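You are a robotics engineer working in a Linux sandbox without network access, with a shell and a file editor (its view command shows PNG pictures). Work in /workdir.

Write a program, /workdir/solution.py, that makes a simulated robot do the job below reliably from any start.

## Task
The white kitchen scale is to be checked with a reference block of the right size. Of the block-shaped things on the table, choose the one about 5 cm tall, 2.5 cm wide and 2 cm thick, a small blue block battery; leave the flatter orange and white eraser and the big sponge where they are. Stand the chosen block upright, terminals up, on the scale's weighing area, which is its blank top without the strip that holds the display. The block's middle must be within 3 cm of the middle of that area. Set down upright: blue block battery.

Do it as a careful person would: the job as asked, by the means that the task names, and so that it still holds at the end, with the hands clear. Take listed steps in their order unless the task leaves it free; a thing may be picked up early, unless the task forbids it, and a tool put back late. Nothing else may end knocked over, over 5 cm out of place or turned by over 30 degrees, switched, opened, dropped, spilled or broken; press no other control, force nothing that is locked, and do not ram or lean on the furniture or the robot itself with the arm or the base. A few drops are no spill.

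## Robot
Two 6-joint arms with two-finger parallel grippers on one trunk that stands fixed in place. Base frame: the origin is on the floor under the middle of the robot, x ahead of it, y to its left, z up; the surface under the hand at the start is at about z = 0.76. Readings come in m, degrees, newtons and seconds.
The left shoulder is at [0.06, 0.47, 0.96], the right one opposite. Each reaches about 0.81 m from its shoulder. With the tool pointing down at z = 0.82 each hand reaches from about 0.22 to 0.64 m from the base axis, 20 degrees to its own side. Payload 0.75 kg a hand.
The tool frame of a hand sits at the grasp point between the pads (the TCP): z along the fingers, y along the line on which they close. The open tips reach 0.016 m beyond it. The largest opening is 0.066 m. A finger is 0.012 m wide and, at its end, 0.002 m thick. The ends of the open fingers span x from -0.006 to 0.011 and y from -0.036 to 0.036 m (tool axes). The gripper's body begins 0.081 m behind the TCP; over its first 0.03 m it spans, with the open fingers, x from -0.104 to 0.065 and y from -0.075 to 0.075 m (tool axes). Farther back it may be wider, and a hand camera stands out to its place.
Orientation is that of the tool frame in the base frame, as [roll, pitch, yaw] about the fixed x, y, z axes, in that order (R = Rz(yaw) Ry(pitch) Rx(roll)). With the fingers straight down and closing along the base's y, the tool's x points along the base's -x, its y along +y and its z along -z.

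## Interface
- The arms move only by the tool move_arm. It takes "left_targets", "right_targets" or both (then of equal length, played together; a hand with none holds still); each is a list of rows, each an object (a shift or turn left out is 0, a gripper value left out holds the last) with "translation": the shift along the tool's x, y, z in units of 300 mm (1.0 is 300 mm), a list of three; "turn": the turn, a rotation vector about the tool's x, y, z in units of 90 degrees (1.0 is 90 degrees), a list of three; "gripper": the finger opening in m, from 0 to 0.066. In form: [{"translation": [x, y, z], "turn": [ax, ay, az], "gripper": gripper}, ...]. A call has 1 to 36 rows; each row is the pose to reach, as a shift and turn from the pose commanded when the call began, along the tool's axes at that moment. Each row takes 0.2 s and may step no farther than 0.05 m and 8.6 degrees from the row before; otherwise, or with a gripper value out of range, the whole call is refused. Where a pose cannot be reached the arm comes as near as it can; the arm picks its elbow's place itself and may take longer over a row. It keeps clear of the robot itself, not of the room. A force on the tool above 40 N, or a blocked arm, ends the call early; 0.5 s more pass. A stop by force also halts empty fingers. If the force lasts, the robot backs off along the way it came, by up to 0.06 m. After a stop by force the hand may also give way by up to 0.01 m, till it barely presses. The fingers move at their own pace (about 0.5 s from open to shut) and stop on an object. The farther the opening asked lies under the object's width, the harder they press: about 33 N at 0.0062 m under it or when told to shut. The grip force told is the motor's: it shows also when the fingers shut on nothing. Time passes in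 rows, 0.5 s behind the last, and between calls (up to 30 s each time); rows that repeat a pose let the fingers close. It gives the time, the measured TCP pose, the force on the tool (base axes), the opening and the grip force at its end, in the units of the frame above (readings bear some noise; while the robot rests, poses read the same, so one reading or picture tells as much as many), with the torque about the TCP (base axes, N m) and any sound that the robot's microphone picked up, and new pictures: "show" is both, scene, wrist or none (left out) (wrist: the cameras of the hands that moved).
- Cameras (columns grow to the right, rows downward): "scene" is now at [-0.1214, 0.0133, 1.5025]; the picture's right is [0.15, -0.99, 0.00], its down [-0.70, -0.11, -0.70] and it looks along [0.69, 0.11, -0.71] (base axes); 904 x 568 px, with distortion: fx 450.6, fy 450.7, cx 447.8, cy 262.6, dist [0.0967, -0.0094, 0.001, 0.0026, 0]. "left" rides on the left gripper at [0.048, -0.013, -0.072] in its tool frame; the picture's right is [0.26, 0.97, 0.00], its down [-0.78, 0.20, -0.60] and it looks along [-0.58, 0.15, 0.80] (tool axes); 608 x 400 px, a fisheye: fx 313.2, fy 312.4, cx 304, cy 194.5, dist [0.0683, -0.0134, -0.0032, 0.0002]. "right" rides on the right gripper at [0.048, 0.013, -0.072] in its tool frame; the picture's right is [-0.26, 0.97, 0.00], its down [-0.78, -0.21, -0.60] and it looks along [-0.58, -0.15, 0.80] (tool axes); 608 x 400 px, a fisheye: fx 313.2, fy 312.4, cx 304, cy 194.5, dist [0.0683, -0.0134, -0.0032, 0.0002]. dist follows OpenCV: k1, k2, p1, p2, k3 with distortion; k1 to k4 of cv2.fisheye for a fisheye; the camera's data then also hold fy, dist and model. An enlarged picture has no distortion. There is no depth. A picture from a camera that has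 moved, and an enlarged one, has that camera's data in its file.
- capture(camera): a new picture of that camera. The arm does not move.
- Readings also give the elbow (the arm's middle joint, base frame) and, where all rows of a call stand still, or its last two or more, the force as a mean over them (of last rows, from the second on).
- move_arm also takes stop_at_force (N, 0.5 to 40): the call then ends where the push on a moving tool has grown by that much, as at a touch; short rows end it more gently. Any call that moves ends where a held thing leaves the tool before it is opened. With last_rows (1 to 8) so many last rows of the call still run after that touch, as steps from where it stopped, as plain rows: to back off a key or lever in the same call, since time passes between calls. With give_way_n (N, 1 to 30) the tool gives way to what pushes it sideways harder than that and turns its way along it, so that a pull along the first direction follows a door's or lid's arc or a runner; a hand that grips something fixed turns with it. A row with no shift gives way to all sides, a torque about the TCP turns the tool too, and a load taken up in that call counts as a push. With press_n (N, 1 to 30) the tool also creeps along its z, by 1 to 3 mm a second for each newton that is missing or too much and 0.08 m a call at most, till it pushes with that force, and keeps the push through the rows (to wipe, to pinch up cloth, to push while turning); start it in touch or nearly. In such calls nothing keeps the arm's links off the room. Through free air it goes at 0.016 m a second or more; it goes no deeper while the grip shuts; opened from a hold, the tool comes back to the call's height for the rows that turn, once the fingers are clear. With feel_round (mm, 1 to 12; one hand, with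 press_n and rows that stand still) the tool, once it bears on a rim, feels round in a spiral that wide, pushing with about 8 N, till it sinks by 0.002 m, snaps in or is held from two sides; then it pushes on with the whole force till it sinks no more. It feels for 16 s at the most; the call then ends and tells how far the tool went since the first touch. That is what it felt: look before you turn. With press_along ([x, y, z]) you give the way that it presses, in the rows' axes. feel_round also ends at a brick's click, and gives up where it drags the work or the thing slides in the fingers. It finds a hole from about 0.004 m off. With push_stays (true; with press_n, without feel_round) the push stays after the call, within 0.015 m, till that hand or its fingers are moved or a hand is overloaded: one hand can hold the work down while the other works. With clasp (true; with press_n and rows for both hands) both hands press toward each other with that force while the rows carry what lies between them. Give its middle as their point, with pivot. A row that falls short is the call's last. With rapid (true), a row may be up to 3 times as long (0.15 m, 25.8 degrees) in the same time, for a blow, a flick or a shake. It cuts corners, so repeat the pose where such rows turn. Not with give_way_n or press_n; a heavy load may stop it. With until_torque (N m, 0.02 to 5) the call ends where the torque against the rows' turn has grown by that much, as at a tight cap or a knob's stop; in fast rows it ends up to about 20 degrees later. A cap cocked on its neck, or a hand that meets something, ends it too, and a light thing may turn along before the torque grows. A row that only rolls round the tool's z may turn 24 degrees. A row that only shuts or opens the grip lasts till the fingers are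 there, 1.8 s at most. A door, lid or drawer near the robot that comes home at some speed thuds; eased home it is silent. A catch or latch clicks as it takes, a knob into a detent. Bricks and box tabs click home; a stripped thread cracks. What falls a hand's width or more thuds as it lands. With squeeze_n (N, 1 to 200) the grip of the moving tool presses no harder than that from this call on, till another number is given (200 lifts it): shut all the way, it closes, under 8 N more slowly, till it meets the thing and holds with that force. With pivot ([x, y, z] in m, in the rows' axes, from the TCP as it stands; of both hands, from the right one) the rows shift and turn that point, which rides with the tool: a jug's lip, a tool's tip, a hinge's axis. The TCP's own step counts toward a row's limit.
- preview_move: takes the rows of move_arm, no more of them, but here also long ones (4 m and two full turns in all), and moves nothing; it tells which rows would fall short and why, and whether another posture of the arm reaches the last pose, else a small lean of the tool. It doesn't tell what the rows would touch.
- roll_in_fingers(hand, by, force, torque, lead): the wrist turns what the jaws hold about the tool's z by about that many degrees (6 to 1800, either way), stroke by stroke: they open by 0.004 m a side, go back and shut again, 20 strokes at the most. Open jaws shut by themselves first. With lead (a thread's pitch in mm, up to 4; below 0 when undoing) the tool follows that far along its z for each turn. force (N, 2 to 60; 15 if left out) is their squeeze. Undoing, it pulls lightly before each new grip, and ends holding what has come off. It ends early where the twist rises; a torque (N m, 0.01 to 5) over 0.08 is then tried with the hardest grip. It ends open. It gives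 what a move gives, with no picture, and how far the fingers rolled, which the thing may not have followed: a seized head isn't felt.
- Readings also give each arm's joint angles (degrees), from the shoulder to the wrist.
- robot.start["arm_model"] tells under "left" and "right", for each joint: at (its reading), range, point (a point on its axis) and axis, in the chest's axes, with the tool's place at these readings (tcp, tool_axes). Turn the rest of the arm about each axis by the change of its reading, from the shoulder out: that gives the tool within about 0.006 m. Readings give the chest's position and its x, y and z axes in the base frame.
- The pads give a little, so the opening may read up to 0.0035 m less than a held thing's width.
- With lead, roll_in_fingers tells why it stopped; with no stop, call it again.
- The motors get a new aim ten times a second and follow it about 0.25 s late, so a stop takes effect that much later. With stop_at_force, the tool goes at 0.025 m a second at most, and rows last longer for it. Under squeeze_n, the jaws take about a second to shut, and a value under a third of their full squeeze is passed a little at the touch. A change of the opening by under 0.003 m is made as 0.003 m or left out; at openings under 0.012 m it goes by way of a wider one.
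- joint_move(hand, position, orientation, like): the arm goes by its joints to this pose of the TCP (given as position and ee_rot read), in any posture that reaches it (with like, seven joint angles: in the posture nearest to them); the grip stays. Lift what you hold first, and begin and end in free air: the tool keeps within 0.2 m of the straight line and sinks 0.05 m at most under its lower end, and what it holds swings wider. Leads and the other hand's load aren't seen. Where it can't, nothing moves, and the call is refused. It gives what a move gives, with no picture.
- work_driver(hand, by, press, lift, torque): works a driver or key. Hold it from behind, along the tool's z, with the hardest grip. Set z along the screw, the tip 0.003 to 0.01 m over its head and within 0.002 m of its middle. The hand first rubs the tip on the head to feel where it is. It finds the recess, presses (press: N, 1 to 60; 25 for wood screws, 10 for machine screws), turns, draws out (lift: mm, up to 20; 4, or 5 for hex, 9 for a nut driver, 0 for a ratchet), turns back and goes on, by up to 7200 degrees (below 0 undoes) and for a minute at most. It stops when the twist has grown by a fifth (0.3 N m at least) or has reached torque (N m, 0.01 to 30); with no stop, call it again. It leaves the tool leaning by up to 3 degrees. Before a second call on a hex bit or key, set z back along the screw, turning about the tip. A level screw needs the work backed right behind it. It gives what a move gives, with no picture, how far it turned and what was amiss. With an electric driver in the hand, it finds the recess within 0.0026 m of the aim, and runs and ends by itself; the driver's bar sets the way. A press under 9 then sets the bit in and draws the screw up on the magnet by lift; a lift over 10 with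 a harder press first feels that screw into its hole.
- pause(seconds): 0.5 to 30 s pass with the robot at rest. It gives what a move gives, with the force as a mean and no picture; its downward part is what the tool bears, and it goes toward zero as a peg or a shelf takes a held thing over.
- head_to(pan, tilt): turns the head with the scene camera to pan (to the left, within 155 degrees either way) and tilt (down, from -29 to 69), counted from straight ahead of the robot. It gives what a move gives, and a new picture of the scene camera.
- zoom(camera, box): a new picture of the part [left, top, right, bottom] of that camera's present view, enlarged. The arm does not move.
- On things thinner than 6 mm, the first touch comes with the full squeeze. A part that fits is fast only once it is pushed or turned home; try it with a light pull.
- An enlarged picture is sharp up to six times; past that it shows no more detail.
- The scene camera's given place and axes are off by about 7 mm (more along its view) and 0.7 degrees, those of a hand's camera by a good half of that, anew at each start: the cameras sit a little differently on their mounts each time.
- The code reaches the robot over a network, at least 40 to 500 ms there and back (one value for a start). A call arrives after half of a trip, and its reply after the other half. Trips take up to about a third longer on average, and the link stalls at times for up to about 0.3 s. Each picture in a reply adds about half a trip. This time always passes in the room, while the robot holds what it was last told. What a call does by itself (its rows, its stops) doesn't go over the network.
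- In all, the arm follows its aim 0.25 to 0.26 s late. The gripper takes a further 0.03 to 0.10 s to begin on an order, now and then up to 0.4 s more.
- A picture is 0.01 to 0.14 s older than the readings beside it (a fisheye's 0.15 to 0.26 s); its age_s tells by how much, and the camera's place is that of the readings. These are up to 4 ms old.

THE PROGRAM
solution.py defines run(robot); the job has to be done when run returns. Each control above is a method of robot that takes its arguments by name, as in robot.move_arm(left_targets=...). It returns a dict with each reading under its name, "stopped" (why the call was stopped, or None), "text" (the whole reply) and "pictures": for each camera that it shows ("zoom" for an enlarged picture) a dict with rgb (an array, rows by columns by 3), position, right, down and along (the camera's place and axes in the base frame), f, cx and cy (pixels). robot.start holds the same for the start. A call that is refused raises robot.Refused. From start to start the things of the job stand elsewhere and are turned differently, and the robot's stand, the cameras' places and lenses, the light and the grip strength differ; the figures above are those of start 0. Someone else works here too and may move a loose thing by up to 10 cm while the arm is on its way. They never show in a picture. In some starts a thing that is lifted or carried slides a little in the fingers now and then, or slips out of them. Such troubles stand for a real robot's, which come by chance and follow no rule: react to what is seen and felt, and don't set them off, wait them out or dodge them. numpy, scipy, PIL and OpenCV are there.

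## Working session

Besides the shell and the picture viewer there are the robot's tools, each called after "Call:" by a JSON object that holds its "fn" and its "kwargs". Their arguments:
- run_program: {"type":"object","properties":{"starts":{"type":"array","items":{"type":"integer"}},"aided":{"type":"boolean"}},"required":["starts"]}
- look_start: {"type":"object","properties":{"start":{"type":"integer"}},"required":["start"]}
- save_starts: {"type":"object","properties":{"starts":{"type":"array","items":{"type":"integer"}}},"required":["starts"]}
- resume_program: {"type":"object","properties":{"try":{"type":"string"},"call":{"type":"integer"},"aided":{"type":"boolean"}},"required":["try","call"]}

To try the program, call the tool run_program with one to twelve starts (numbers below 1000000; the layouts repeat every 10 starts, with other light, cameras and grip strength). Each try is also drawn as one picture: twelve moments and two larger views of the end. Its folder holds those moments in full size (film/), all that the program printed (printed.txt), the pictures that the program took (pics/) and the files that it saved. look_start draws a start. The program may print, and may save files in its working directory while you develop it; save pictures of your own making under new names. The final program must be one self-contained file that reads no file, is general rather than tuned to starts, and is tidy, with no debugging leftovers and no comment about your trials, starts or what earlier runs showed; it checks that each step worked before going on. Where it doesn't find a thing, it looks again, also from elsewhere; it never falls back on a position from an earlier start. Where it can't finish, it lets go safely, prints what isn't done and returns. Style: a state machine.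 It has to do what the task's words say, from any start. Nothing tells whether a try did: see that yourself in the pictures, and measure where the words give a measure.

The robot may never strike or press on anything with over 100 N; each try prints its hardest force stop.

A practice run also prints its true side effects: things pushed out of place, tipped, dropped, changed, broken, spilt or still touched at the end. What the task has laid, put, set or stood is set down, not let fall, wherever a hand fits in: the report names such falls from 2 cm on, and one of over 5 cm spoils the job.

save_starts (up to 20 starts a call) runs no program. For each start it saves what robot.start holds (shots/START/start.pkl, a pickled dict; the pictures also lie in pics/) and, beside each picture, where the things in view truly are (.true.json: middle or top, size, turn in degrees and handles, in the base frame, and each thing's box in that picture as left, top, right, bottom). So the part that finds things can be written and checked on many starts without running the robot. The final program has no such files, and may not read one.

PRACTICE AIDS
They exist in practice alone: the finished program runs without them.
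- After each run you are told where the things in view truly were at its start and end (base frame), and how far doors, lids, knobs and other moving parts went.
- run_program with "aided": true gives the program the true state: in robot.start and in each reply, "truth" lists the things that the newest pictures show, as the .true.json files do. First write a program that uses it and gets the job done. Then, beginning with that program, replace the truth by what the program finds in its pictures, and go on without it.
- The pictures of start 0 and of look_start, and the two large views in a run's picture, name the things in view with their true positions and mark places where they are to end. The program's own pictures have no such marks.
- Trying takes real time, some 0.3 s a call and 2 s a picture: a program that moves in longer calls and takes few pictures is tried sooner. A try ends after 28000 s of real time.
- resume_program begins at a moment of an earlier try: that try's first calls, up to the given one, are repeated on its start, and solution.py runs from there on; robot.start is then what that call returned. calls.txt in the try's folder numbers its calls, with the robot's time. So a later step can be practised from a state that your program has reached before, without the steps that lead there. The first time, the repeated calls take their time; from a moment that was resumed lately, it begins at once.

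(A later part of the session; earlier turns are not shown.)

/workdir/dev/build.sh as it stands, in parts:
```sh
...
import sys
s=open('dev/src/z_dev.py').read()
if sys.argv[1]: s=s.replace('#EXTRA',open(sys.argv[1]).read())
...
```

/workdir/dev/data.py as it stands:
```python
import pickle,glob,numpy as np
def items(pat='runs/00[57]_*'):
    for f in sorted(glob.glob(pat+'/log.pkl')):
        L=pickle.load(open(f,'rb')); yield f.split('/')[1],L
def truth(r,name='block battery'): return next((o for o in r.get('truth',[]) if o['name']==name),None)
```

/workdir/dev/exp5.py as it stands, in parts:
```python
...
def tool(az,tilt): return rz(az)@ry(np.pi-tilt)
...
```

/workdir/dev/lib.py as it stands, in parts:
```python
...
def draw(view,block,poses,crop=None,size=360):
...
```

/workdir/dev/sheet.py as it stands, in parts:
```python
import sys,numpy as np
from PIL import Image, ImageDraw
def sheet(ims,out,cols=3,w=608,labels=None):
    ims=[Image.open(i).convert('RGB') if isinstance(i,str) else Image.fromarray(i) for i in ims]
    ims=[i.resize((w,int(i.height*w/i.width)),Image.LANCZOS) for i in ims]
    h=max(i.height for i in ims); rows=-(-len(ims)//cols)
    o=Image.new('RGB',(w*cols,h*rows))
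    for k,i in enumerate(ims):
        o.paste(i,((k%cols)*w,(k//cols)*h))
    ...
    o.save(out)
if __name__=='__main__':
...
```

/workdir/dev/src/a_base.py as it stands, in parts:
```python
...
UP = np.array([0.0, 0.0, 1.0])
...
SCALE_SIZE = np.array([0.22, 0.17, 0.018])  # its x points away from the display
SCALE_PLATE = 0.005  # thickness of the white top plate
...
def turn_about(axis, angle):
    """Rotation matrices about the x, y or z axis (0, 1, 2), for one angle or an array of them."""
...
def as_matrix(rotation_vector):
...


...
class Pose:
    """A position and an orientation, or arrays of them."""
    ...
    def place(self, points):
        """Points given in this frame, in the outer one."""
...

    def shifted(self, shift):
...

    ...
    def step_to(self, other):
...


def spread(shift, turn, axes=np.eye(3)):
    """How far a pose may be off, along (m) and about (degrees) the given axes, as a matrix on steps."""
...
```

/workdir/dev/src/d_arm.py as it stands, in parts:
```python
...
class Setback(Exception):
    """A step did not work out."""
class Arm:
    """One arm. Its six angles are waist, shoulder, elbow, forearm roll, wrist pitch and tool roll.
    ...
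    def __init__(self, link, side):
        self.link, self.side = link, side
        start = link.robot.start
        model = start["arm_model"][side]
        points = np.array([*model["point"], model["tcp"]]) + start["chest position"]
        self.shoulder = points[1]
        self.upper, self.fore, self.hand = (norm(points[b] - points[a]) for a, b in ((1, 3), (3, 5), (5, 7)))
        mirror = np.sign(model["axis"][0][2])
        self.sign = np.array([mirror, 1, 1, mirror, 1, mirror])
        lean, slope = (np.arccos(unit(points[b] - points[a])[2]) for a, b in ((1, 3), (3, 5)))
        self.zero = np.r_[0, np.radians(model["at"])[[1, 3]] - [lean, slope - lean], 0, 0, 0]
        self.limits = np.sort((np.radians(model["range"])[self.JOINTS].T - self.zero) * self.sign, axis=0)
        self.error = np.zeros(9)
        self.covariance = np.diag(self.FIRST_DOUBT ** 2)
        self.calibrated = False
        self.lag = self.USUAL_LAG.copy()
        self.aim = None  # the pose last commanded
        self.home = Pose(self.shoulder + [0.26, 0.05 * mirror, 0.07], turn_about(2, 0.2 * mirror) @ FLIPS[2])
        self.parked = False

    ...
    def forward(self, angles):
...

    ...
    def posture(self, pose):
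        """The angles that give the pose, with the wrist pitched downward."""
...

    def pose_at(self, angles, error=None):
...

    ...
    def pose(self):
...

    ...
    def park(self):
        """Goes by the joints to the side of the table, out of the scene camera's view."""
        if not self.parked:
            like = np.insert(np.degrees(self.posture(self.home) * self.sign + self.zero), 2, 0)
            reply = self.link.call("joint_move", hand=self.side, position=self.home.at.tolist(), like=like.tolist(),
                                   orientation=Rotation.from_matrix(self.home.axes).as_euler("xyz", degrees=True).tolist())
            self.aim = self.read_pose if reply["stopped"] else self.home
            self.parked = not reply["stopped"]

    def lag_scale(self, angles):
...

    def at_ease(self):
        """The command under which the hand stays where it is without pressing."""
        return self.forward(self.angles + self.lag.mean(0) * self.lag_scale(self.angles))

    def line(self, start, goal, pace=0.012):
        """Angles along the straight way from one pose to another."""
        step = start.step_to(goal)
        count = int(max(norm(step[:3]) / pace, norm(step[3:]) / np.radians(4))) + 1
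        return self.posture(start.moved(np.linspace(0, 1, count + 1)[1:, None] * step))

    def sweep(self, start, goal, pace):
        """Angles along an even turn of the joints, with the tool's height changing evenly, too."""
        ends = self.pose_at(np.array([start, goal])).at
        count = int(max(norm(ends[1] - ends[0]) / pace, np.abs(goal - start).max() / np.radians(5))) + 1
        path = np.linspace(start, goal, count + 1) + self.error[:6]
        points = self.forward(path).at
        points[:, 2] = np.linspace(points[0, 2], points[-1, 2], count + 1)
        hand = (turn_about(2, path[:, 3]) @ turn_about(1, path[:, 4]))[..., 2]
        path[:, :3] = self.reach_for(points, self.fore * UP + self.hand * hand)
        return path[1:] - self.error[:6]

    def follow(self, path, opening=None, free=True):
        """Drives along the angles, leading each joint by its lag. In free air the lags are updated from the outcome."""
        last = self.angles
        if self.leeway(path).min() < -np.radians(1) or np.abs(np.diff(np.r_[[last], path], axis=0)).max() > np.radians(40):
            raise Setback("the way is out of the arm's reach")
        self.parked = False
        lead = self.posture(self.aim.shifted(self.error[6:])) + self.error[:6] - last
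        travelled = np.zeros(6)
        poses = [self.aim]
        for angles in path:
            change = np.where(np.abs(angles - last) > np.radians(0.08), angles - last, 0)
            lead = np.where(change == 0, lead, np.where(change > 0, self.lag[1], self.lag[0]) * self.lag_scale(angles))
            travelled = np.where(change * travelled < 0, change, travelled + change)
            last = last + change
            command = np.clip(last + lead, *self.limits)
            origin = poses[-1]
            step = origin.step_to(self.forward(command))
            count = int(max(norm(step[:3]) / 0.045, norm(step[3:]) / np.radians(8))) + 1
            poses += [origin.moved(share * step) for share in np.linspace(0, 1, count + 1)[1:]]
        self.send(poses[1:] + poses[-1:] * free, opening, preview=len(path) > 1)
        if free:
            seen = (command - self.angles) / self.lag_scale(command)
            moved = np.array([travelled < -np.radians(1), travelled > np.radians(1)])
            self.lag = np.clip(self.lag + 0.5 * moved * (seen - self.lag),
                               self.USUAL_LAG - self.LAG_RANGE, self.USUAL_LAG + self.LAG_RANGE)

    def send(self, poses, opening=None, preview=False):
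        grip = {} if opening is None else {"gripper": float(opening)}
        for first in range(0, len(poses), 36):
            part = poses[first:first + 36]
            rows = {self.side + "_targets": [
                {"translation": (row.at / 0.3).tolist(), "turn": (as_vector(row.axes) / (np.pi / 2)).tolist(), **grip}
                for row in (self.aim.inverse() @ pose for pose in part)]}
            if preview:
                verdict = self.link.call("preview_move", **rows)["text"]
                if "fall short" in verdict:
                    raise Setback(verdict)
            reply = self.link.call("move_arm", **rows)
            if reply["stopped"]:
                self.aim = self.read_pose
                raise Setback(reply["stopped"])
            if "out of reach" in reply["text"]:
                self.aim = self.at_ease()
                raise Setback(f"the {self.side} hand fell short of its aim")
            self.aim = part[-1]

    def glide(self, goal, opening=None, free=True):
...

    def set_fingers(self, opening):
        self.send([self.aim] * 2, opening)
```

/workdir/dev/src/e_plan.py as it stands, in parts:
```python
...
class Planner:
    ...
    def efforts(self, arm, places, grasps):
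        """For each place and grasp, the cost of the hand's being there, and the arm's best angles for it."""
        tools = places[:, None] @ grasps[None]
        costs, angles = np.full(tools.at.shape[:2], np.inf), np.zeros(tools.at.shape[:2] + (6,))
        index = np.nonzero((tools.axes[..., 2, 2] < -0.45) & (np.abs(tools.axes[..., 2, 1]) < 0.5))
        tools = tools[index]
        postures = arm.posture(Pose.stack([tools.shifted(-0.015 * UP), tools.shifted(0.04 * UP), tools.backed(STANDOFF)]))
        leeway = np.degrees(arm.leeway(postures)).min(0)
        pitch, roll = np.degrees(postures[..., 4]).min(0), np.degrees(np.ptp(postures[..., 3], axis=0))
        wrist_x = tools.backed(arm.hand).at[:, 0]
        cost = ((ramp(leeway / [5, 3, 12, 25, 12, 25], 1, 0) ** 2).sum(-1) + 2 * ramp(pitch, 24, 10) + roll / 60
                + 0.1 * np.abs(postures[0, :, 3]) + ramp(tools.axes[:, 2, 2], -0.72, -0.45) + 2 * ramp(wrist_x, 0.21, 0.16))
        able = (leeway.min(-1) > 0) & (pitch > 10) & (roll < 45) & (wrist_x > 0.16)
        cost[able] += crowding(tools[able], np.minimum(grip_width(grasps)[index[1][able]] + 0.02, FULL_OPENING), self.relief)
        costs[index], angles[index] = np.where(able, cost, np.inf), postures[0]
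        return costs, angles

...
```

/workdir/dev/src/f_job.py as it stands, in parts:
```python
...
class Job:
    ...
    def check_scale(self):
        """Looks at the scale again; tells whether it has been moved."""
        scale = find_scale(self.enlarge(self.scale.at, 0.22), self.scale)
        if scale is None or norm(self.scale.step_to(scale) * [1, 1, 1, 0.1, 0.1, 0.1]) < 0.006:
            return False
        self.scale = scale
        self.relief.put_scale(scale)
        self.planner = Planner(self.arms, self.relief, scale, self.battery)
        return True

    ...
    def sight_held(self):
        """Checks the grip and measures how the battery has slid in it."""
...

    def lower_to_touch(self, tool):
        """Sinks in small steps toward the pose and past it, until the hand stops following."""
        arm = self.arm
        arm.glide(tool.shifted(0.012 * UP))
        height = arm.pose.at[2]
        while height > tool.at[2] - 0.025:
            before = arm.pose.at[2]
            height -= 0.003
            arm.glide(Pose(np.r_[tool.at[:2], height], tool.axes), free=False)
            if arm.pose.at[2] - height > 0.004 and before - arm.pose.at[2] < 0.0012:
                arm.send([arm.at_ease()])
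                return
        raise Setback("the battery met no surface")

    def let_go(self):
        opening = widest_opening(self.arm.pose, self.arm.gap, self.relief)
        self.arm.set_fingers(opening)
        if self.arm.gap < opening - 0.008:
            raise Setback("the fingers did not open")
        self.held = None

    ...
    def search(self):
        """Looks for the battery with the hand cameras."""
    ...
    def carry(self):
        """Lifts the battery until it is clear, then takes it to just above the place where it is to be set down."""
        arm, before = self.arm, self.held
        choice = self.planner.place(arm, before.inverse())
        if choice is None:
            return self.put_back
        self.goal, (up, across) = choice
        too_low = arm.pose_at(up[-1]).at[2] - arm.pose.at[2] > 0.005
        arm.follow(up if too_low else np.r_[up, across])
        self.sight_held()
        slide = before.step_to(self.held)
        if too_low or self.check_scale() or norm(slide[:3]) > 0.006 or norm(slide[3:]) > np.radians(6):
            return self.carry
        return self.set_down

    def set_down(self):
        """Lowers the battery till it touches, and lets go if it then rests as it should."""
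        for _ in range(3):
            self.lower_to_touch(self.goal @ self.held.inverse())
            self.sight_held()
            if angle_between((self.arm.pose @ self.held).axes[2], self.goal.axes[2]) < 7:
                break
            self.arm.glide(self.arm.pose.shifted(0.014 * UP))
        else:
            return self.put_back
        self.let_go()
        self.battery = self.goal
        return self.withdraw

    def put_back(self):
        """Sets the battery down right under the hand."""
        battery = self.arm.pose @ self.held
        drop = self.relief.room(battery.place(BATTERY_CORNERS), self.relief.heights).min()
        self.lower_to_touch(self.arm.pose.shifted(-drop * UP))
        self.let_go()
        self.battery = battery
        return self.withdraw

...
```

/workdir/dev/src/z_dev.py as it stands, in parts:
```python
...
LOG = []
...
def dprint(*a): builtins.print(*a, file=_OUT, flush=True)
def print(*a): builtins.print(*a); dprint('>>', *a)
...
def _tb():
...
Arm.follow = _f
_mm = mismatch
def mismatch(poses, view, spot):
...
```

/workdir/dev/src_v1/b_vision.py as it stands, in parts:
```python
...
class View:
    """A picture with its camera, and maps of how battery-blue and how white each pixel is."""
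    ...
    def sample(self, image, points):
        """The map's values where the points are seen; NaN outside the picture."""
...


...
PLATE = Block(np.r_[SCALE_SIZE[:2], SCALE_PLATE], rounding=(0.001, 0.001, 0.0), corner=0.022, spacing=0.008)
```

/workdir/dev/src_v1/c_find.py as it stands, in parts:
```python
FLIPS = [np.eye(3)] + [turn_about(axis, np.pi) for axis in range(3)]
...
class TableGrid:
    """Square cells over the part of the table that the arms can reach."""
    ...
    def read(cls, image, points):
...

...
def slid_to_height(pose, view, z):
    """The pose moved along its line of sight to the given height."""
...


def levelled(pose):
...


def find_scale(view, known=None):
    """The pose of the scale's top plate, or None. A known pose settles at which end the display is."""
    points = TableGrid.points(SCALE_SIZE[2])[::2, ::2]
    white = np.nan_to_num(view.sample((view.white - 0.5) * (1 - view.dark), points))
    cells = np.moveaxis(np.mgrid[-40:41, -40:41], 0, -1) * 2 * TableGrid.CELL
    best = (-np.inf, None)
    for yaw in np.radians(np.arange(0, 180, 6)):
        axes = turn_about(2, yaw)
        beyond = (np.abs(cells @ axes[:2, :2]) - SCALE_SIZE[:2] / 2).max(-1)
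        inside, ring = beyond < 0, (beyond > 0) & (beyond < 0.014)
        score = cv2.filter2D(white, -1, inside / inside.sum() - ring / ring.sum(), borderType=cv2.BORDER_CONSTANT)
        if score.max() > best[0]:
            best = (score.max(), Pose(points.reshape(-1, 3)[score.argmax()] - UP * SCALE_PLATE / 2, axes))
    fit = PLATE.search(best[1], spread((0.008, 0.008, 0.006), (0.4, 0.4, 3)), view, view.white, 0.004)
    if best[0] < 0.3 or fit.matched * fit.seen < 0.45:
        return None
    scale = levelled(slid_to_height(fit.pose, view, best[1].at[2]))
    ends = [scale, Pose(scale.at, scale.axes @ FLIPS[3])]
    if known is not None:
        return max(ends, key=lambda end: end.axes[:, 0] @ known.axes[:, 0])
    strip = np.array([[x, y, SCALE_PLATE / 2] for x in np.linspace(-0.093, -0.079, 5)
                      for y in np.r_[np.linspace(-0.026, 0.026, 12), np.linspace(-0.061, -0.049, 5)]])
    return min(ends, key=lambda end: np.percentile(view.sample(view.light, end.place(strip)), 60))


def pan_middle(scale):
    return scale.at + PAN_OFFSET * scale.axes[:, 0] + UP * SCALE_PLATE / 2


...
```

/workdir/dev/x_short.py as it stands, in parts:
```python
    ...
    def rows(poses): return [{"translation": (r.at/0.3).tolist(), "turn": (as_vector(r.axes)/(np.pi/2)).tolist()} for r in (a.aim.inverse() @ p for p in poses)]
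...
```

```bash
cd /workdir; for s in 9 1; do cat runs/011_start$s/out.txt | cut -c1-190 | grep -v -E 'slow|^\[(judge|plan|withdraw)'; done
```

```text
     mismatch 36 alt 146 
[survey] t=4.7 cpu=3.6 left q=[-11, -5, 103, 0, 83, 1] gap=0.066 bat=[505, 176, 783] x101 z[0.0, 0.01, 1.0] T[0.507, 0.188, 0.784] y101.0 t0
   scale [420, -165, 776] x-0 z[0.0, 0.0, 1.0] [0.42, -0.15, 0.769]
   tilt 45 cam-low w 26 at [ 0.   9.9 19.9] err [0. 0. 0. 0. 0. 0.] [0. 0. 0.]
     move n=15 z=984.0 e=[-0.6 -0.7 -1.5] dq=[-0.2 -0.   0.4  0.2 -0.6 -0.3]
     fit plate d=[11.6 30.   5.9] [-0.9  2.8  5. ] seen 1.00 m 0.61 -> [431, -136, 781] x5 z[0.05, 0.02, 1.0] 
[calibrate] t=13.4 cpu=1.9 left q=[-61, 37, 60, 0, 63, 0] gap=0.066 bat=[505, 176, 783] x101 z[0.0, 0.01, 1.0] T[0.507, 0.188, 0.784] y101.0 t0
   tilt 45 cam-low w 17 at [ 0.  0. 10.] err [-1.6  1.   0.   1.1 -1.6  3.7] [  0.1 -11.6  -0.3]
     move n=24 z=842.0 e=[-2.   0.3  0.2] dq=[-0.1 -0.3  0.4  0.1 -0.   0.4]
     fit bat d=[ 1.1 11.7 -8.7] [ 0.8 -0.3  1.2] seen 1.00 m 0.79 -> [506, 188, 774] x102 z[-0.0, -0.01, 1.0] T[0.507, 0.188, 0.784] y101.0 t0
     mismatch 142 alt 249 [141.7 254.8 248.8 168.2]
[approach] t=22.0 cpu=0.6 left q=[-11, 40, 93, -66, 48, 110] gap=0.066 bat=[505, 176, 783] x101 z[0.0, 0.01, 1.0] T[0.507, 0.188, 0.784] y101.0 t0
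   tilt 45 cam-low w 17 at [ 0.  0. 10.] err [-1.8  0.5 -0.3  1.1  0.1  3.6] [  2.9 -16.   -0.1]
     move n=3 z=826.3 e=[2.4 1.  0.3] dq=[ 0.3  0.3 -0.7  0.6  0.4 -0.6]
     fit bat d=[-0.2  0.6 -0.5] [-0.   0.1 -0.2] seen 1.00 m 0.78 -> [505, 178, 782] x101 z[0.0, 0.01, 1.0] T[0.507, 0.188, 0.784] y101.0 t0
[line_up] t=24.6 cpu=0.5 left q=[-12, 44, 91, -68, 45, 111] gap=0.066 bat=[505, 176, 783] x101 z[0.0, 0.01, 1.0] T[0.507, 0.188, 0.784] y101.0 t0
     move n=5 z=793.6 e=[3.7 0.5 1.6] dq=[ 0.1  0.1 -0.2 -0.8 -0.4  0.7]
     fit bat d=[-0.8  0.2 -1. ] [-0.   0.1  0.2] seen 1.00 m 0.84 -> [504, 178, 781] x101 z[0.0, 0.01, 1.0] T[0.507, 0.188, 0.784] y101.0 t0
     move n=1 z=792.0 e=[2.1 0.5 1. ] dq=[ 0.1  0.  -0.4  0.4 -0.  -0.5]
     fit bat d=[ 0.  -0.1 -0.3] [-0.   0.   0.2] seen 1.00 m 0.84 -> [504, 178, 781] x101 z[0.0, 0.01, 1.0] T[0.507, 0.188, 0.784] y101.0 t0
     fit bat d=[ 0.2 -1.1 -3.8] [1.9 1.  1.2] seen 1.00 m 0.82 -> [504, 177, 777] x102 z[0.02, -0.02, 1.0] T[0.507, 0.188, 0.784] y101.0 t0
[grip] t=33.1 cpu=1.4 left q=[-16, 50, 88, -72, 42, 114] gap=0.0166 bat=[505, 176, 783] x101 z[0.0, 0.01, 1.0] T[0.507, 0.188, 0.784] y101.0 t0
     move n=2 z=822.2 e=[ 0.   0.1 -3. ] dq=[ 0.   0.5 -0.3  0.3 -0.1 -0. ]
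     fit bat d=[ 0.4 -0.8  2.8] [-0.5  0.  -0.1] seen 1.00 m 0.76 -> [504, 176, 811] x102 z[0.03, -0.01, 1.0] T[0.506, 0.188, 0.815] y100.0 t1
[carry] t=35.5 cpu=0.4 left q=[-16, 46, 88, -68, 43, 108] gap=0.0166 bat=[505, 176, 783] x101 z[0.0, 0.01, 1.0] T[0.506, 0.188, 0.815] y100.0 t1
   goal [438, -166, 801] x110 z[0.0, 0.0, 1.0]
     move n=20 z=834.6 e=[-0.5  1.  -1.6] dq=[ 0.1  0.   0.2 -0.4  0.2  0.4]
     fit bat d=[ 1.1 -1.6 -3.6] [ 3.6  1.3 -0.1] seen 1.00 m 0.98 -> [438, -166, 819] x111 z[0.05, -0.1, 0.99] T[0.454, -0.154, 0.824] y111.0 t7
[carry] t=41.4 cpu=1.8 left q=[-54, 73, 30, -19, 34, 21] gap=0.0166 bat=[505, 176, 783] x101 z[0.0, 0.01, 1.0] T[0.454, -0.154, 0.824] y111.0 t6
   goal [438, -166, 801] x110 z[0.0, 0.0, 1.0]
     move n=2 z=827.7 e=[-0.5  0.5  0.2] dq=[-0.  -0.   0.   0.1  0.3 -0.4]
     fit bat d=[ 0.2 -0.6  0.2] [ 0.  -0.  -0.2] seen 1.00 m 0.97 -> [439, -172, 804] x111 z[0.01, -0.01, 1.0] T[0.453, -0.158, 0.81] y110.0 t2
[set_down] t=55.2 cpu=0.6 left q=[-54, 73, 36, -27, 24, 29] gap=0.0526 bat=[438, -166, 801] x110 z[0.0, 0.0, 1.0] T[0.453, -0.155, 0.802] y110.0 t0
     move n=6 z=865.3 e=[-0.8 -0.3  2.5] dq=[-0.  -0.3  0.2  0.4 -0.1 -0.5]
     move n=19 z=1029.5 e=[-0.4  3.5 -0.3] dq=[ 0.6 -0.1  0.3  0.3 -0.1  0.4]
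     mismatch 42 alt 162 
[survey] t=65.0 cpu=3.2 left q=[-11, -6, 103, 0, 83, 1] gap=0.0655 bat=[453, -170, 801] x110 z[0.01, 0.0, 1.0] T[0.453, -0.155, 0.802] y110.0 t0
   scale [419, -165, 776] x-0 z[0.0, 0.0, 1.0] [0.42, -0.15, 0.769]
>> Done: the battery stands on the scale, 16 mm from the middle of the weighing area.
left lag [[-0.14, -5.28, -1.12, -0.4, -0.2, -0.55], [-0.15, -0.81, -0.43, 0.12, 0.37, 0.29]]
right lag [[-0.1, -5.2, -0.87, -0.2, -0.3, -0.2], [0.1, -0.7, 0.0, 0.2, 0.3, 0.1]]
     mismatch 33 alt 151 
[survey] t=4.9 cpu=4.1 left q=[-11, -5, 103, 0, 83, 0] gap=0.0659 bat=[438, 166, 783] x84 z[0.0, 0.0, 1.0] T[0.42, 0.166, 0.784] y85.0 t0
   scale [437, -52, 776] x-1 z[0.0, 0.0, 1.0] [0.42, -0.05, 0.769]
   tilt 22 mount-low w 17 at [0. 0. 3.] err [0. 0. 0. 0. 0. 0.] [0. 0. 0.]
     move n=12 z=986.2 e=[2.2 0.2 0.7] dq=[ 0.3  0.  -0.2  0.   0.   0.1]
     fit plate d=[-21.4  -2.    7.3] [-2.5  2.7  2.2] seen 1.00 m 0.84 -> [415, -54, 783] x2 z[0.05, 0.04, 1.0] 
[calibrate] t=12.8 cpu=2.0 left q=[-54, 20, 84, 0, 56, 0] gap=0.0659 bat=[438, 166, 783] x84 z[0.0, 0.0, 1.0] T[0.42, 0.166, 0.784] y85.0 t0
   tilt 22 mount-low w 17 at [0. 0. 3.] err [ 0.1  0.8 -0.   3.3 -0.7  1.5] [ 6.1 -6.6 -0.2]
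     move n=11 z=851.7 e=[-0.  -0.5  1.3] dq=[ 0.  -0.1 -0.1 -0.1  0.2  0.2]
     fit bat d=[-4.9 -2.9 -1.4] [-0.1  0.4  0.7] seen 1.00 m 0.97 -> [433, 163, 781] x85 z[0.01, 0.01, 1.0] T[0.42, 0.166, 0.784] y85.0 t0
     mismatch -23 alt 150 [-23.4 152.1 150.4  24.9]
[approach] t=18.8 cpu=1.0 left q=[-48, 55, 52, 13, 88, 44] gap=0.0659 bat=[438, 166, 783] x84 z[0.0, 0.0, 1.0] T[0.42, 0.166, 0.784] y85.0 t0
   tilt 22 mount-low w 17 at [0. 0. 3.] err [ 0.1  0.8 -0.1  3.7 -0.7  1.5] [ 7.9 -5.5 -0.2]
     move n=2 z=832.2 e=[ 0.4 -0.9  2.4] dq=[ 0.  -0.3 -0.  -0.1  0.   0.4]
     fit bat d=[ 0.5  0.7 -2. ] [-0.1 -0.4  0.1] seen 1.00 m 0.92 -> [437, 166, 780] x85 z[-0.0, 0.0, 1.0] T[0.42, 0.166, 0.784] y85.0 t0
     move n=1 z=828.6 e=[ 0.6 -0.6  0.8] dq=[ 0.  -0.1 -0.   0.1 -0.1 -0.1]
     fit bat d=[ 0.2  0.3 -1.7] [-0.  -0.2  0.2] seen 1.00 m 0.89 -> [437, 166, 779] x85 z[-0.01, 0.0, 1.0] T[0.42, 0.166, 0.784] y85.0 t0
[line_up] t=23.3 cpu=1.2 left q=[-48, 56, 56, 13, 84, 42] gap=0.0659 bat=[438, 166, 783] x84 z[0.0, 0.0, 1.0] T[0.42, 0.166, 0.784] y85.0 t0
     move n=5 z=782.9 e=[ 0.6 -1.9  1.2] dq=[-0.2  0.  -0.4  0.2  0.2 -0.4]
     fit bat d=[-0.4  0.4 -0.2] [-0.2  0.1 -0.3] seen 1.00 m 0.71 -> [436, 166, 778] x85 z[-0.0, 0.01, 1.0] T[0.42, 0.166, 0.784] y85.0 t0
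     fit bat d=[ 3.8 -0.6  0.1] [-1.5  0.2 -0.4] seen 1.00 m 0.74 -> [440, 166, 779] x84 z[-0.01, 0.03, 1.0] T[0.424, 0.166, 0.784] y85.0 t0
[grip] t=29.0 cpu=1.1 left q=[-46, 58, 62, 14, 75, 40] gap=0.0166 bat=[438, 166, 783] x84 z[0.0, 0.0, 1.0] T[0.424, 0.166, 0.784] y85.0 t0
     move n=2 z=815.9 e=[-0.9  0.2 -2.2] dq=[ 0.   0.1  0.3 -0.1 -0.3 -0.4]
     fit bat d=[-0.1  0.2  0.9] [ 0.3 -0.1 -0.2] seen 1.00 m 0.78 -> [439, 166, 814] x85 z[-0.01, 0.03, 1.0] T[0.423, 0.167, 0.819] y86.0 t0
[carry] t=31.1 cpu=0.6 left q=[-46, 54, 62, 14, 79, 41] gap=0.0163 bat=[438, 166, 783] x84 z[0.0, 0.0, 1.0] T[0.423, 0.167, 0.819] y86.0 t0
   goal [455, -52, 801] x-10 z[0.0, 0.0, 1.0]
     move n=19 z=824.7 e=[-0.9 -1.3 -1.7] dq=[-0.2  0.4 -0.5  0.1  0.1  0.2]
     fit bat d=[-0.5 -1.   0.8] [-0.1  0.7 -0.1] seen 1.00 m 0.81 -> [453, -54, 824] x-11 z[0.04, -0.01, 1.0] T[0.439, -0.056, 0.828] y-10.0 t1
[carry] t=36.6 cpu=1.7 left q=[-58, 72, 24, 14, 69, 126] gap=0.0163 bat=[438, 166, 783] x84 z[0.0, 0.0, 1.0] T[0.439, -0.057, 0.828] y-10.0 t1
   goal [455, -52, 801] x-10 z[0.0, 0.0, 1.0]
     move n=1 z=812.1 e=[ 0.8 -1.8 -1.4] dq=[-0.   0.6 -0.9 -0.1  0.2  0.3]
     fit bat d=[-0.8  0.4 -2.9] [-0.7 -0.4 -0.2] seen 1.00 m 0.80 -> [455, -53, 808] x-10 z[0.02, 0.01, 1.0] T[0.441, -0.055, 0.812] y-9.0 t2
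[set_down] t=44.1 cpu=0.6 left q=[-58, 73, 26, 15, 66, 124] gap=0.0525 bat=[455, -52, 801] x-10 z[0.0, 0.0, 1.0] T[0.447, -0.057, 0.802] y-7.0 t0
     move n=6 z=870.6 e=[ 0.3  2.2 -4.5] dq=[ 0.2  0.4  0.1 -0.1  0.2  0.2]
     move n=27 z=1027.0 e=[-1.3 -0.1 -3. ] dq=[ 0.   0.   0.7 -0.  -0.4 -0.2]
     mismatch -38 alt 87 
[survey] t=54.9 cpu=3.6 left q=[-11, -6, 104, 0, 84, 0] gap=0.0659 bat=[463, -59, 801] x-8 z[0.0, 0.0, 1.0] T[0.447, -0.057, 0.802] y-7.0 t0
   scale [437, -52, 776] x-1 z[0.0, 0.0, 1.0] [0.42, -0.05, 0.769]
>> Done: the battery stands on the scale, 11 mm from the middle of the weighing area.
left lag [[-0.26, -5.71, -0.49, -0.18, -0.56, -0.2], [0.17, -1.0, 0.14, 0.23, 0.43, 0.11]]
right lag [[-0.1, -5.2, -0.87, -0.2, -0.3, -0.2], [0.1, -0.7, 0.0, 0.2, 0.3, 0.1]]
```

```bash
cd /workdir; cat > dev/t10.py <<'E'
exec(open('/workdir/dev/lib.py').read())
L=pickle.load(open('runs/011_start11/log.pkl','rb')); F=pickle.load(open('runs/011_start11/fits.pkl','rb'))
ims=[]
for n,(tag,kind,k,cat,cax,pat,pax,fat,fax,seen,m) in enumerate(F[:26]):
    pic=list(L[k][3]['pictures'].values())[0]
    if kind!='plate' or pic.get('model')=='fisheye': continue
    print(n,tag,fat*1e3,np.degrees(np.arctan2(fax[1,0],fax[0,0])).round(1),round(seen,2),round(m,2))
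    v=View(pic); im=draw(v,PLATE,[Pose(pat,pax),Pose(fat,fax)],crop=1.7); ims.append(cv2.resize(im,(400,400),interpolation=cv2.INTER_AREA))
cv2.imwrite('dev/a.png',np.vstack([np.hstack(ims[:3]),np.hstack(ims[3:6])])[...,::-1])
E
python3 dev/t10.py
```

```text
0 survey [425.3 -56.1 770.7] -0.4 1.0 1.0
1 calibrate [425.2 -56.2 770.6] -0.4 1.0 1.0
9 carry [ 647.2 -262.9  776.9] -0.3 0.75 0.7
11 carry [ 715.8 -507.9  769.5] 89.5 0.86 0.92
13 carry [ 647.6 -263.3  776.1] -0.3 0.87 0.59
15 carry [ 715.7 -507.9  769.6] 89.5 0.86 0.92
17 carry [ 647.6 -263.3  776.1] -0.3 0.87 0.59
19 carry [ 716.1 -508.   769.3] 89.5 0.86 0.92
21 carry [ 647.6 -263.3  776.1] -0.3 0.85 0.6
23 carry [ 716.1 -508.   769.3] 89.5 0.86 0.92
25 carry [ 647.6 -263.3  776.1] -0.3 0.87 0.59
```

View /workdir/dev/a.png

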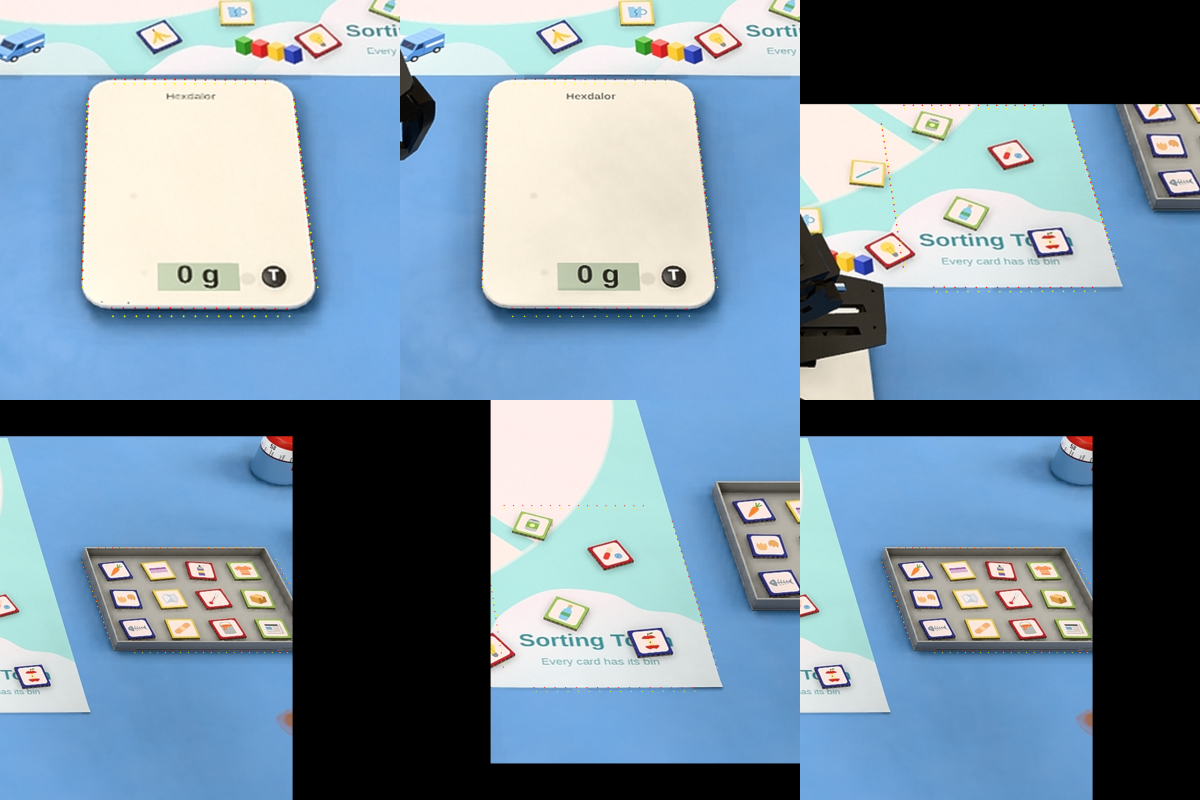

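```bash
cd /workdir; cat > dev/t11.py <<'E'
exec(open('/workdir/dev/lib.py').read())
for run in sys.argv[1:]:
    L=pickle.load(open(f'runs/{run}/log.pkl','rb')); print(run)
    for k,(m,t,kw,r) in enumerate(L):
        if t in('set_down','put_back') and m=='move_arm':
            side='left' if 'left_targets' in kw else 'right'; rows=kw[side+'_targets']
            R=Rotation.from_euler('xyz',r[side+'_ee_rot'],degrees=True).as_matrix(); d=R@np.array(rows[-1]['translation'])*300
            b=truth(r,'block battery')
            print('  ',r['time_s'],'cmd',d,'pos',np.array(r[side+'_position'])*1e3,'q',np.array(r[side+'_joint angles'])[[1,3,5]],'F',r[side+'_force'],'T',b and b['centre'][2],b and b['tilt'])
E
python3 dev/t11.py 011_start1 011_start9 011_start5 009_start0
```

```text
011_start1
   39.7 cmd [ 5.8  1.7 11.7] pos [436.8 -49.9 816.4] q [61.4 37.8 66. ] F [11.4, -20.4, -5.3] T 0.813 2
   40.6 cmd [-0.5  0.8 -6.1] pos [437.6 -49.7 815. ] q [61.4 38.1 65.5] F [16.0, -28.1, -2.4] T 0.811 2
   41.4 cmd [-2.7 -2.7 -0.4] pos [437.4 -49.9 815.1] q [61.4 38.2 65.4] F [13.0, -19.4, -3.1] T 0.812 3
   42.2 cmd [ 0.3  1.9 -9.7] pos [436.8 -49.6 815.9] q [61.3 38.1 65.7] F [-12.3, 21.3, -2.5] T 0.812 2
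   44.1 cmd [0. 0. 0.] pos [437.6 -50.6 820.9] q [61.3 37.2 66.4] F [-14.6, 25.0, -0.9] T 0.802 0
011_start9
   45.5 cmd [ 2.4  3.  20.8] pos [ 450.6 -133.4  832.1] q [59.6 49.2 25.9] F [18.6, -23.3, -8.3] T 0.818 3
   46.4 cmd [ -3.9   6.1 -37.6] pos [ 451.3 -132.5  824.9] q [60.3 49.1 25.6] F [-9.1, 10.6, 4.3] T 0.811 3
   47.3 cmd [ 0.8 -6.5 32.1] pos [ 452.2 -132.   825.8] q [60.1 49.4 25.3] F [19.0, -23.5, -9.2] T 0.812 3
   48.3 cmd [ -2.2   2.5 -31. ] pos [ 452.2 -134.   824.2] q [60.5 49.2 24.5] F [-14.2, 18.6, 4.7] T 0.81 2
   49.2 cmd [-0.2  0.7 -3.8] pos [ 452.5 -135.   823.2] q [60.7 49.  24.2] F [-1.0, 3.0, 4.3] T 0.81 2
   50.1 cmd [-1.3  0.1 -3.7] pos [ 450.8 -134.4  817.7] q [61.2 48.9 24.4] F [-12.9, 16.2, 4.5] T 0.804 3
   51.1 cmd [-0.6  2.3 -8.3] pos [ 450.9 -135.   816.3] q [61.4 48.9 24. ] F [0.2, 0.5, 6.4] T 0.803 2
   52.1 cmd [ 0.3  0.6 -3.7] pos [ 451.3 -135.5  816. ] q [61.5 48.9 23.6] F [-10.3, 12.8, 8.0] T 0.803 2
   53.1 cmd [ 3.9 -4.5 26.4] pos [ 452.2 -139.   823.1] q [61.6 47.6 24.3] F [-14.0, 14.8, 2.2] T 0.81 2
   55.2 cmd [0. 0. 0.] pos [ 453.2 -138.5  823.4] q [61.6 47.5 24.4] F [-5.4, 6.6, 1.2] T 0.802 0
011_start5
   51.5 cmd [ -5.3   2.  -18.8] pos [428.2  52.1 795.6] q [53.5 55.  72.7] F [3.6, -3.8, 4.9] T 0.794 0
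   52.4 cmd [-0.2  0.2 -4.7] pos [428.2  52.  792. ] q [53.8 55.2 72.2] F [4.3, -5.2, 4.8] T 0.791 0
   53.2 cmd [ 0.3 -0.3 -2.6] pos [427.4  52.9 788.3] q [54.2 55.2 72.2] F [-0.8, 2.6, 3.2] T 0.787 1
   54.0 cmd [ 0.2 -0.3 -2.6] pos [427.9  52.  786.4] q [54.4 55.2 71.8] F [2.8, -1.7, 4.4] T 0.785 0
   54.8 cmd [-0.5  0.6 -3.7] pos [428.2  51.6 785.5] q [54.4 55.4 71.2] F [15.5, -15.6, 11.3] T 0.784 0
   55.7 cmd [ 0.2 -0.2 -2.7] pos [428.4  51.3 785.5] q [54.4 55.5 71.1] F [1.8, -0.7, 12.2] T 0.784 0
   56.6 cmd [ 5.5 -3.6 19.2] pos [428.3  51.1 785.5] q [54.4 55.4 71.1] F [-7.1, 8.2, -1.8] T 0.784 0
   58.2 cmd [0. 0. 0.] pos [429.3  50.6 785.4] q [54.4 55.4 70.9] F [7.2, -8.9, 0.2] T 0.784 0
   99.4 cmd [ -6.2  -5.7 -31.5] pos [ 442.9 -130.1  818.3] q [32.4 92.3 39.6] F [-2.2, -3.8, 4.1] T 0.823 1
   100.3 cmd [-0.8 -1.1  1.4] pos [ 441.1 -131.8  817.4] q [32.5 92.3 40.3] F [-6.2, -7.2, 2.0] T 0.822 0
   101.1 cmd [ 0.3  0.5 -2.8] pos [ 441.  -131.9  817. ] q [32.5 92.3 40.3] F [-3.2, -3.5, 5.2] T 0.821 0
   101.9 cmd [ 3.4  5.3 16.4] pos [ 441.  -130.4  816.6] q [32.5 92.4 39.9] F [1.4, 2.3, -5.4] T 0.821 0
   103.8 cmd [0. 0. 0.] pos [ 441.  -130.3  816.9] q [32.5 92.4 39.9] F [5.2, 5.0, -4.7] T 0.802 0
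009_start0
   31.7 cmd [ 2.9 -3.4 23.9] pos [437.3 -46.2 810.3] q [62.3 35.9 67.6] F [16.7, -22.3, -5.8] T 0.81 1
   32.6 cmd [ 0.4 -0.5 -1.5] pos [437.9 -47.2 809.4] q [62.2 36.4 66.8] F [23.5, -31.0, -5.4] T 0.81 1
   33.6 cmd [ -5.4   7.5 -35.9] pos [436.6 -45.9 802.7] q [62.2 37.7 65.6] F [4.9, -6.8, 4.3] T 0.803 1
   34.5 cmd [ 1.2 -1.6  2.4] pos [436.9 -47.2 802.4] q [62.5 37.2 65.8] F [-19.0, 27.0, 2.2] T 0.802 1
   35.3 cmd [ 1.2 -1.7 -2.4] pos [438.4 -49.8 802.7] q [62.6 37.1 64.8] F [2.6, -1.7, 4.7] T 0.803 2
   36.2 cmd [ 2.3 -2.4 16.7] pos [438.7 -49.9 802.6] q [62.2 37.9 64. ] F [19.3, -24.8, 2.1] T 0.803 2
   38.4 cmd [0. 0. 0.] pos [437.6 -49.3 802.5] q [62.1 38.  64.3] F [-10.8, 16.6, -2.9] T 0.802 0
```

```bash
cd /workdir; cat > dev/t12.py <<'E'
exec(open('/workdir/dev/lib.py').read())
rows=[]
for run in glob.glob('runs/0[01][0-9]_start*'):
    try: L=pickle.load(open(f'{run}/log.pkl','rb'))
    except Exception: continue
    for m,t,kw,r in L:
        if m=='move_arm':
            side='left' if 'left_targets' in kw else 'right'
            rows.append((r[side+'_joint angles'][3]-11.27,norm(r[side+'_force']),r[side+'_joint angles'][5],bool(r['stopped'] and 'force' in r['stopped'])))
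A=np.array(rows)
for lo,hi in ((0,15),(15,22),(22,28),(28,34),(34,40),(40,50),(50,70),(70,140)):
    s=(A[:,0]>=lo)&(A[:,0]<hi)
    if s.any(): print(lo,hi,s.sum(),np.percentile(A[s,1],[50,90,100]),A[s,3].sum())
for lo,hi in ((0,25),(25,35),(35,50),(50,130)):
    s=(np.abs(A[:,2])>=lo)&(np.abs(A[:,2])<hi)&(A[:,0]>45)
    if s.any(): print('pitch',lo,hi,s.sum(),np.percentile(A[s,1],[50,90,100]),A[s,3].sum())
E
python3 dev/t12.py
```

```text
15 22 1 [36.1 36.1 36.1] 0.0
22 28 33 [24.  35.2 39.3] 1.0
28 34 28 [24.5 34.4 35.6] 0.0
34 40 19 [25.2 34.5 37.7] 0.0
40 50 41 [23.9 29.2 35.7] 0.0
50 70 139 [20.3 25.2 27.3] 0.0
70 140 467 [13.7 18.4 23.6] 0.0
pitch 0 25 134 [14.1 20.6 26.8] 0.0
pitch 25 35 85 [15.4 23.7 27.3] 0.0
pitch 35 50 93 [15.2 22.8 27.8] 0.0
pitch 50 130 312 [14.  22.2 30.7] 0.0
```

```bash
cd /workdir; cat > dev/ed.py <<'E'
A='dev/src/a_base.py'; B='dev/src/b_vision.py'; C='dev/src/c_find.py'; D='dev/src/d_arm.py'; P='dev/src/e_plan.py'; J='dev/src/f_job.py'; Z='dev/src/z_dev.py'
def sub(path, old, new):
    s=open(path).read(); assert s.count(old)==1,(path,old,s.count(old)); open(path,'w').write(s.replace(old,new))
def cut(path, a, b, new):
    s=open(path).read(); assert s.count(a)==1,(path,a,s.count(a)); i=s.index(a); j=s.index(b,i+1) if b else len(s); open(path,'w').write(s[:i]+new+s[j:])
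E
python3 - <<'E'
exec(open('dev/ed.py').read())
cut(C,'def find_scale(','def pan_middle','''def is_blank(view, scale):
    """Whether what can be seen of the weighing area has one colour all over."""
    points = scale.place(np.array(list(product(np.linspace(-0.05, 0.08, 24), np.linspace(-0.07, 0.07, 24), [0]))))
    colour = np.log(view.sample(view.colour, points)[view.sample(view.dark, points) < 0.1] + 16)
    hue = colour - colour.mean(-1, keepdims=True)
    return len(hue) > 100 and np.mean(norm(hue - np.median(hue, axis=0), axis=-1) < 0.06) > 0.75


def find_scale(view, known=None):
    """The pose of the scale's top plate, or None. A known pose is kept unless one near it suits the picture better."""
    points = TableGrid.points(SCALE_SIZE[2])[::2, ::2] - UP * SCALE_PLATE / 2
    white = np.nan_to_num(view.sample((view.white - 0.5) * (1 - view.dark), points))
    cells = np.moveaxis(np.mgrid[-40:41, -40:41], 0, -1) * 2 * TableGrid.CELL
    turns = turn_about(2, np.radians(np.arange(0, 180, 6))) @ (np.eye(3) if known is None else known.axes)
    scores = []
    for axes in turns:
        beyond = (np.abs(cells @ axes[:2, :2]) - SCALE_SIZE[:2] / 2).max(-1)
        inside, ring = beyond < 0, (beyond > 0) & (beyond < 0.014)
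        scores.append(cv2.filter2D(white, -1, inside / inside.sum() - ring / ring.sum(), borderType=cv2.BORDER_CONSTANT))
    scores = np.array(scores)
    if known is not None:
        distance = norm(points - known.at, axis=-1)
        scores[:, distance > 0.13] = 0
        if scores.max() < scores[0, distance < 0.009].max(initial=0) + 0.05:
            return known
    turn, row, column = np.unravel_index(scores.argmax(), scores.shape)
    rough = Pose(points[row, column], turns[turn])
    fit = PLATE.search(rough, spread((0.008, 0.008, 0.006), (0.4, 0.4, 3)), view, view.white, 0.004)
    scale = levelled(slid_to_height(fit.pose, view, rough.at[2]))
    ends = [scale, Pose(scale.at, scale.axes @ FLIPS[3])]
    if known is None:
        strip = np.array([[x, y, SCALE_PLATE / 2] for x in np.linspace(-0.093, -0.079, 5)
                          for y in np.r_[np.linspace(-0.026, 0.026, 12), np.linspace(-0.061, -0.049, 5)]])
        scale = min(ends, key=lambda end: np.percentile(view.sample(view.light, end.place(strip)), 60))
    else:
        scale = max(ends, key=lambda end: end.axes[:, 0] @ known.axes[:, 0])
    return scale if fit.matched * fit.seen > (0.6 if known is None else 0.3) and is_blank(view, scale) else None


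''')
sub(J,'''        if scale is None or norm(self.scale.step_to(scale) * [1, 1, 1, 0.1, 0.1, 0.1]) < 0.006:
''','''        if scale is None or scale is self.scale:
''')
# arm
sub(D,'''        self.aim = None  # the pose last commanded
''','''        self.aim = None  # the pose last commanded
        self.aim_known = False
''')
sub(D,'''            self.aim = self.read_pose if reply["stopped"] else self.home
            self.parked = not reply["stopped"]
''','''            self.parked = self.aim_known = not reply["stopped"]
            self.aim = self.home if self.parked else self.sagged_from()
''')
cut(D,'    def at_ease(','    def line(','''    def sagged_from(self):
        """The command that goes with the readings once the arm has sagged to rest."""
        return self.forward(self.angles + self.lag[1] * self.lag_scale(self.angles) * [0, 1, 0, 0, 0, 0])

    def commanded(self):
        return self.posture(self.aim.shifted(self.error[6:])) + self.error[:6]

''')
sub(D,'lead = self.posture(self.aim.shifted(self.error[6:])) + self.error[:6] - last','lead = self.commanded() - last')
sub(D,'''        count = int(max(norm(ends[1] - ends[0]) / pace, np.abs(goal - start).max() / np.radians(5))) + 1
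        path = np.linspace(start, goal, count + 1) + self.error[:6]
        points = self.forward(path).at
        points[:, 2] = np.linspace(points[0, 2], points[-1, 2], count + 1)
''','''        count = int(max(norm(ends[1] - ends[0]) / pace, np.abs(goal - start).max() / np.radians(5))) + 2
        even = np.linspace(0, 1, count + 1)
        shares = even - 0.1 * np.sin(2 * np.pi * even)
        path = start + shares[:, None] * (goal - start) + self.error[:6]
        points = self.forward(path).at
        points[:, 2] = points[0, 2] + shares * (points[-1, 2] - points[0, 2])
''')
sub(D,'"""Angles along an even turn of the joints, with the tool\'s height changing evenly, too."""','"""Angles along a turn of all joints together, easing in and out, with the tool\'s height changing in step."""')
cut(D,'        self.send(poses[1:] + poses[-1:] * free','    def send(','''        self.send(poses[1:] + poses[-1:], opening, preview=len(path) > 1)
        if not self.aim_known:
            self.aim, self.aim_known = self.forward(self.angles + lead), True
        elif free:
            seen = (command - self.angles) / self.lag_scale(command)
            moved = np.array([travelled < -np.radians(0.3), travelled > np.radians(0.3)])
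            self.lag = np.clip(self.lag + moved * (seen - self.lag) * [0.3, 0.5, 0.4, 0.3, 0.3, 0.3],
                               self.USUAL_LAG - self.LAG_RANGE, self.USUAL_LAG + self.LAG_RANGE)

''')
cut(D,'            if reply["stopped"]:\n                self.aim = self.read_pose','            self.aim = part[-1]','''            if reply["stopped"] or "out of reach" in reply["text"]:
                self.aim, self.aim_known = self.sagged_from(), False
                raise Setback(reply["stopped"] or f"the {self.side} hand fell short of its aim")
''')
sub(D,'''    def set_fingers(self''','''    def touch_down(self, tool):
        """Lowers the hand through the pose until it meets a surface.

        Only the shoulder turns, so that the friction stays the same and a hand that stops following has touched.
        """
        lever = np.array([0, 1 / norm((tool.at - self.shoulder)[:2]), 0, 0, 0, 0])
        self.glide(self.pose_at(self.posture(tool) - 0.014 * lever))
        command = self.commanded()
        slack = (self.angles + self.lag[1] * self.lag_scale(self.angles) - command)[1] / lever[1]
        command += max(slack - 0.004, 0) * lever
        pressed = -0.012
        while pressed < 0.007:
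            before = self.pose.at[2]
            if before < tool.at[2] - 0.03:
                raise Setback("no surface was met")
            command += 0.003 * lever
            self.send([self.forward(command)])
            sunk = before - self.pose.at[2]
            pressed = 0 if sunk > 0.0018 else pressed + 0.003 - max(sunk, 0)
        self.send([self.forward(command - 0.01 * lever)])

    def set_fingers(self''')
cut(J,'    def lower_to_touch(','    def let_go(','')
sub(J,'self.lower_to_touch(self.goal @','self.arm.touch_down(self.goal @')
sub(J,'self.lower_to_touch(self.arm.pose','self.arm.touch_down(self.arm.pose')
sub(J,'''        too_low = arm.pose_at(up[-1]).at[2] - arm.pose.at[2] > 0.005
        arm.follow(up if too_low else np.r_[up, across])
        self.sight_held()
        slide = before.step_to(self.held)
        if too_low or self.check_scale() or''','''        lifted = arm.pose_at(up[-1])
        too_low = lifted.at[2] - arm.pose.at[2] > 0.005
        arm.follow(arm.line(arm.pose, lifted.shifted(0.002 * UP)) if too_low else np.r_[up, across])
        self.sight_held()
        slide = before.step_to(self.held)
        if self.check_scale() or too_low or''')
sub(J,'''            self.arm.glide(self.arm.pose.shifted(0.014 * UP))
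''','''            self.arm.glide(self.arm.pose.shifted(0.012 * UP))
''')
sub(P,'[5, 3, 12, 25, 12, 25]','[5, 3, 38, 25, 12, 25]')
sub(Z,"_mm = mismatch","""_td = Arm.touch_down
def _t(self, tool):
    k = len(LOG)
    try: _td(self, tool)
    finally:
        dprint('     touch', f'want {tool.at[2]*1e3:.0f} got {self.pose.at[2]*1e3:.0f}', [round(r[self.side+'_position'][2]*1e3,1) for m,t,kw,r in LOG[k:]], 'Fz', [round(r[self.side+'_force'][2]) for m,t,kw,r in LOG[k:]][-5:], _tb())
Arm.touch_down = _t
_mm = mismatch""")
E
cat > dev/t13.py <<'E'
exec(open('/workdir/dev/lib.py').read())
# scale finding on all logged scene pictures
import copy
n=0
for run in sorted(glob.glob('runs/00[79]_start*')+glob.glob('runs/011_start*')):
    L=pickle.load(open(f'{run}/log.pkl','rb')); known=None; out=[]
    for m,t,kw,r in L[:110]:
        for cam,p in r.get('pictures',{}).items():
            if m=='start' or p.get('model')=='fisheye' or (cam=='zoom' and (kw['camera']!='scene' or kw['box'][3]-kw['box'][1]<120)): continue
            v=View(p)
            if t=='survey':
                s=find_scale(v); out.append('-' if s is None else 'S'); known=s or known
            elif known is not None:
                s=find_scale(v,known); o='k' if s is known else '-' if s is None else f'MOVED{(s.at*1e3).round()}'
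                fake=Pose(known.at+[0.03,0.05,0],turn_about(2,0.15)@known.axes); s=find_scale(v,fake)
                out.append(o+('(miss)' if s is fake else '(none)' if s is None else f'({norm(s.at-known.at)*1e3:.0f})'))
    print(run[5:],' '.join(out[:16]))
E
python3 dev/t13.py
```

```text
007_start11 S k(2) k(0) k(0) k(0)
007_start12 S k(1) k(0) k(0) k(0)
007_start13 S k(4) k(0) k(0)
007_start15 S k(0) k(0)
007_start16 S k(0) k(0)
007_start18 S k(2) k(0) k(0)
007_start4 S k(0) k(0)
007_start6 S k(2) k(0) k(0)
007_start8 S k(2) k(0) k(0)
007_start9 S k(0) k(0) k(0)
009_start0 S S k(0) k(0) S S
009_start5 S S k(0) k(0) S S k(0) S S S S S S MOVED[ 433. -229.  776.](60) MOVED[ 433. -229.  776.](61) MOVED[ 433. -229.  776.](61)
011_start1 S S k(0) k(1) S S
011_start11 S S k(0) k(0) k(28) -(none) k(28) -(none) k(28) -(none) k(28) -(none) k(28) -(none) k(28) -(none)
011_start5 S S k(0) k(0) S S k(0) k(0) S S
011_start9 S S k(0) k(0) - S
```

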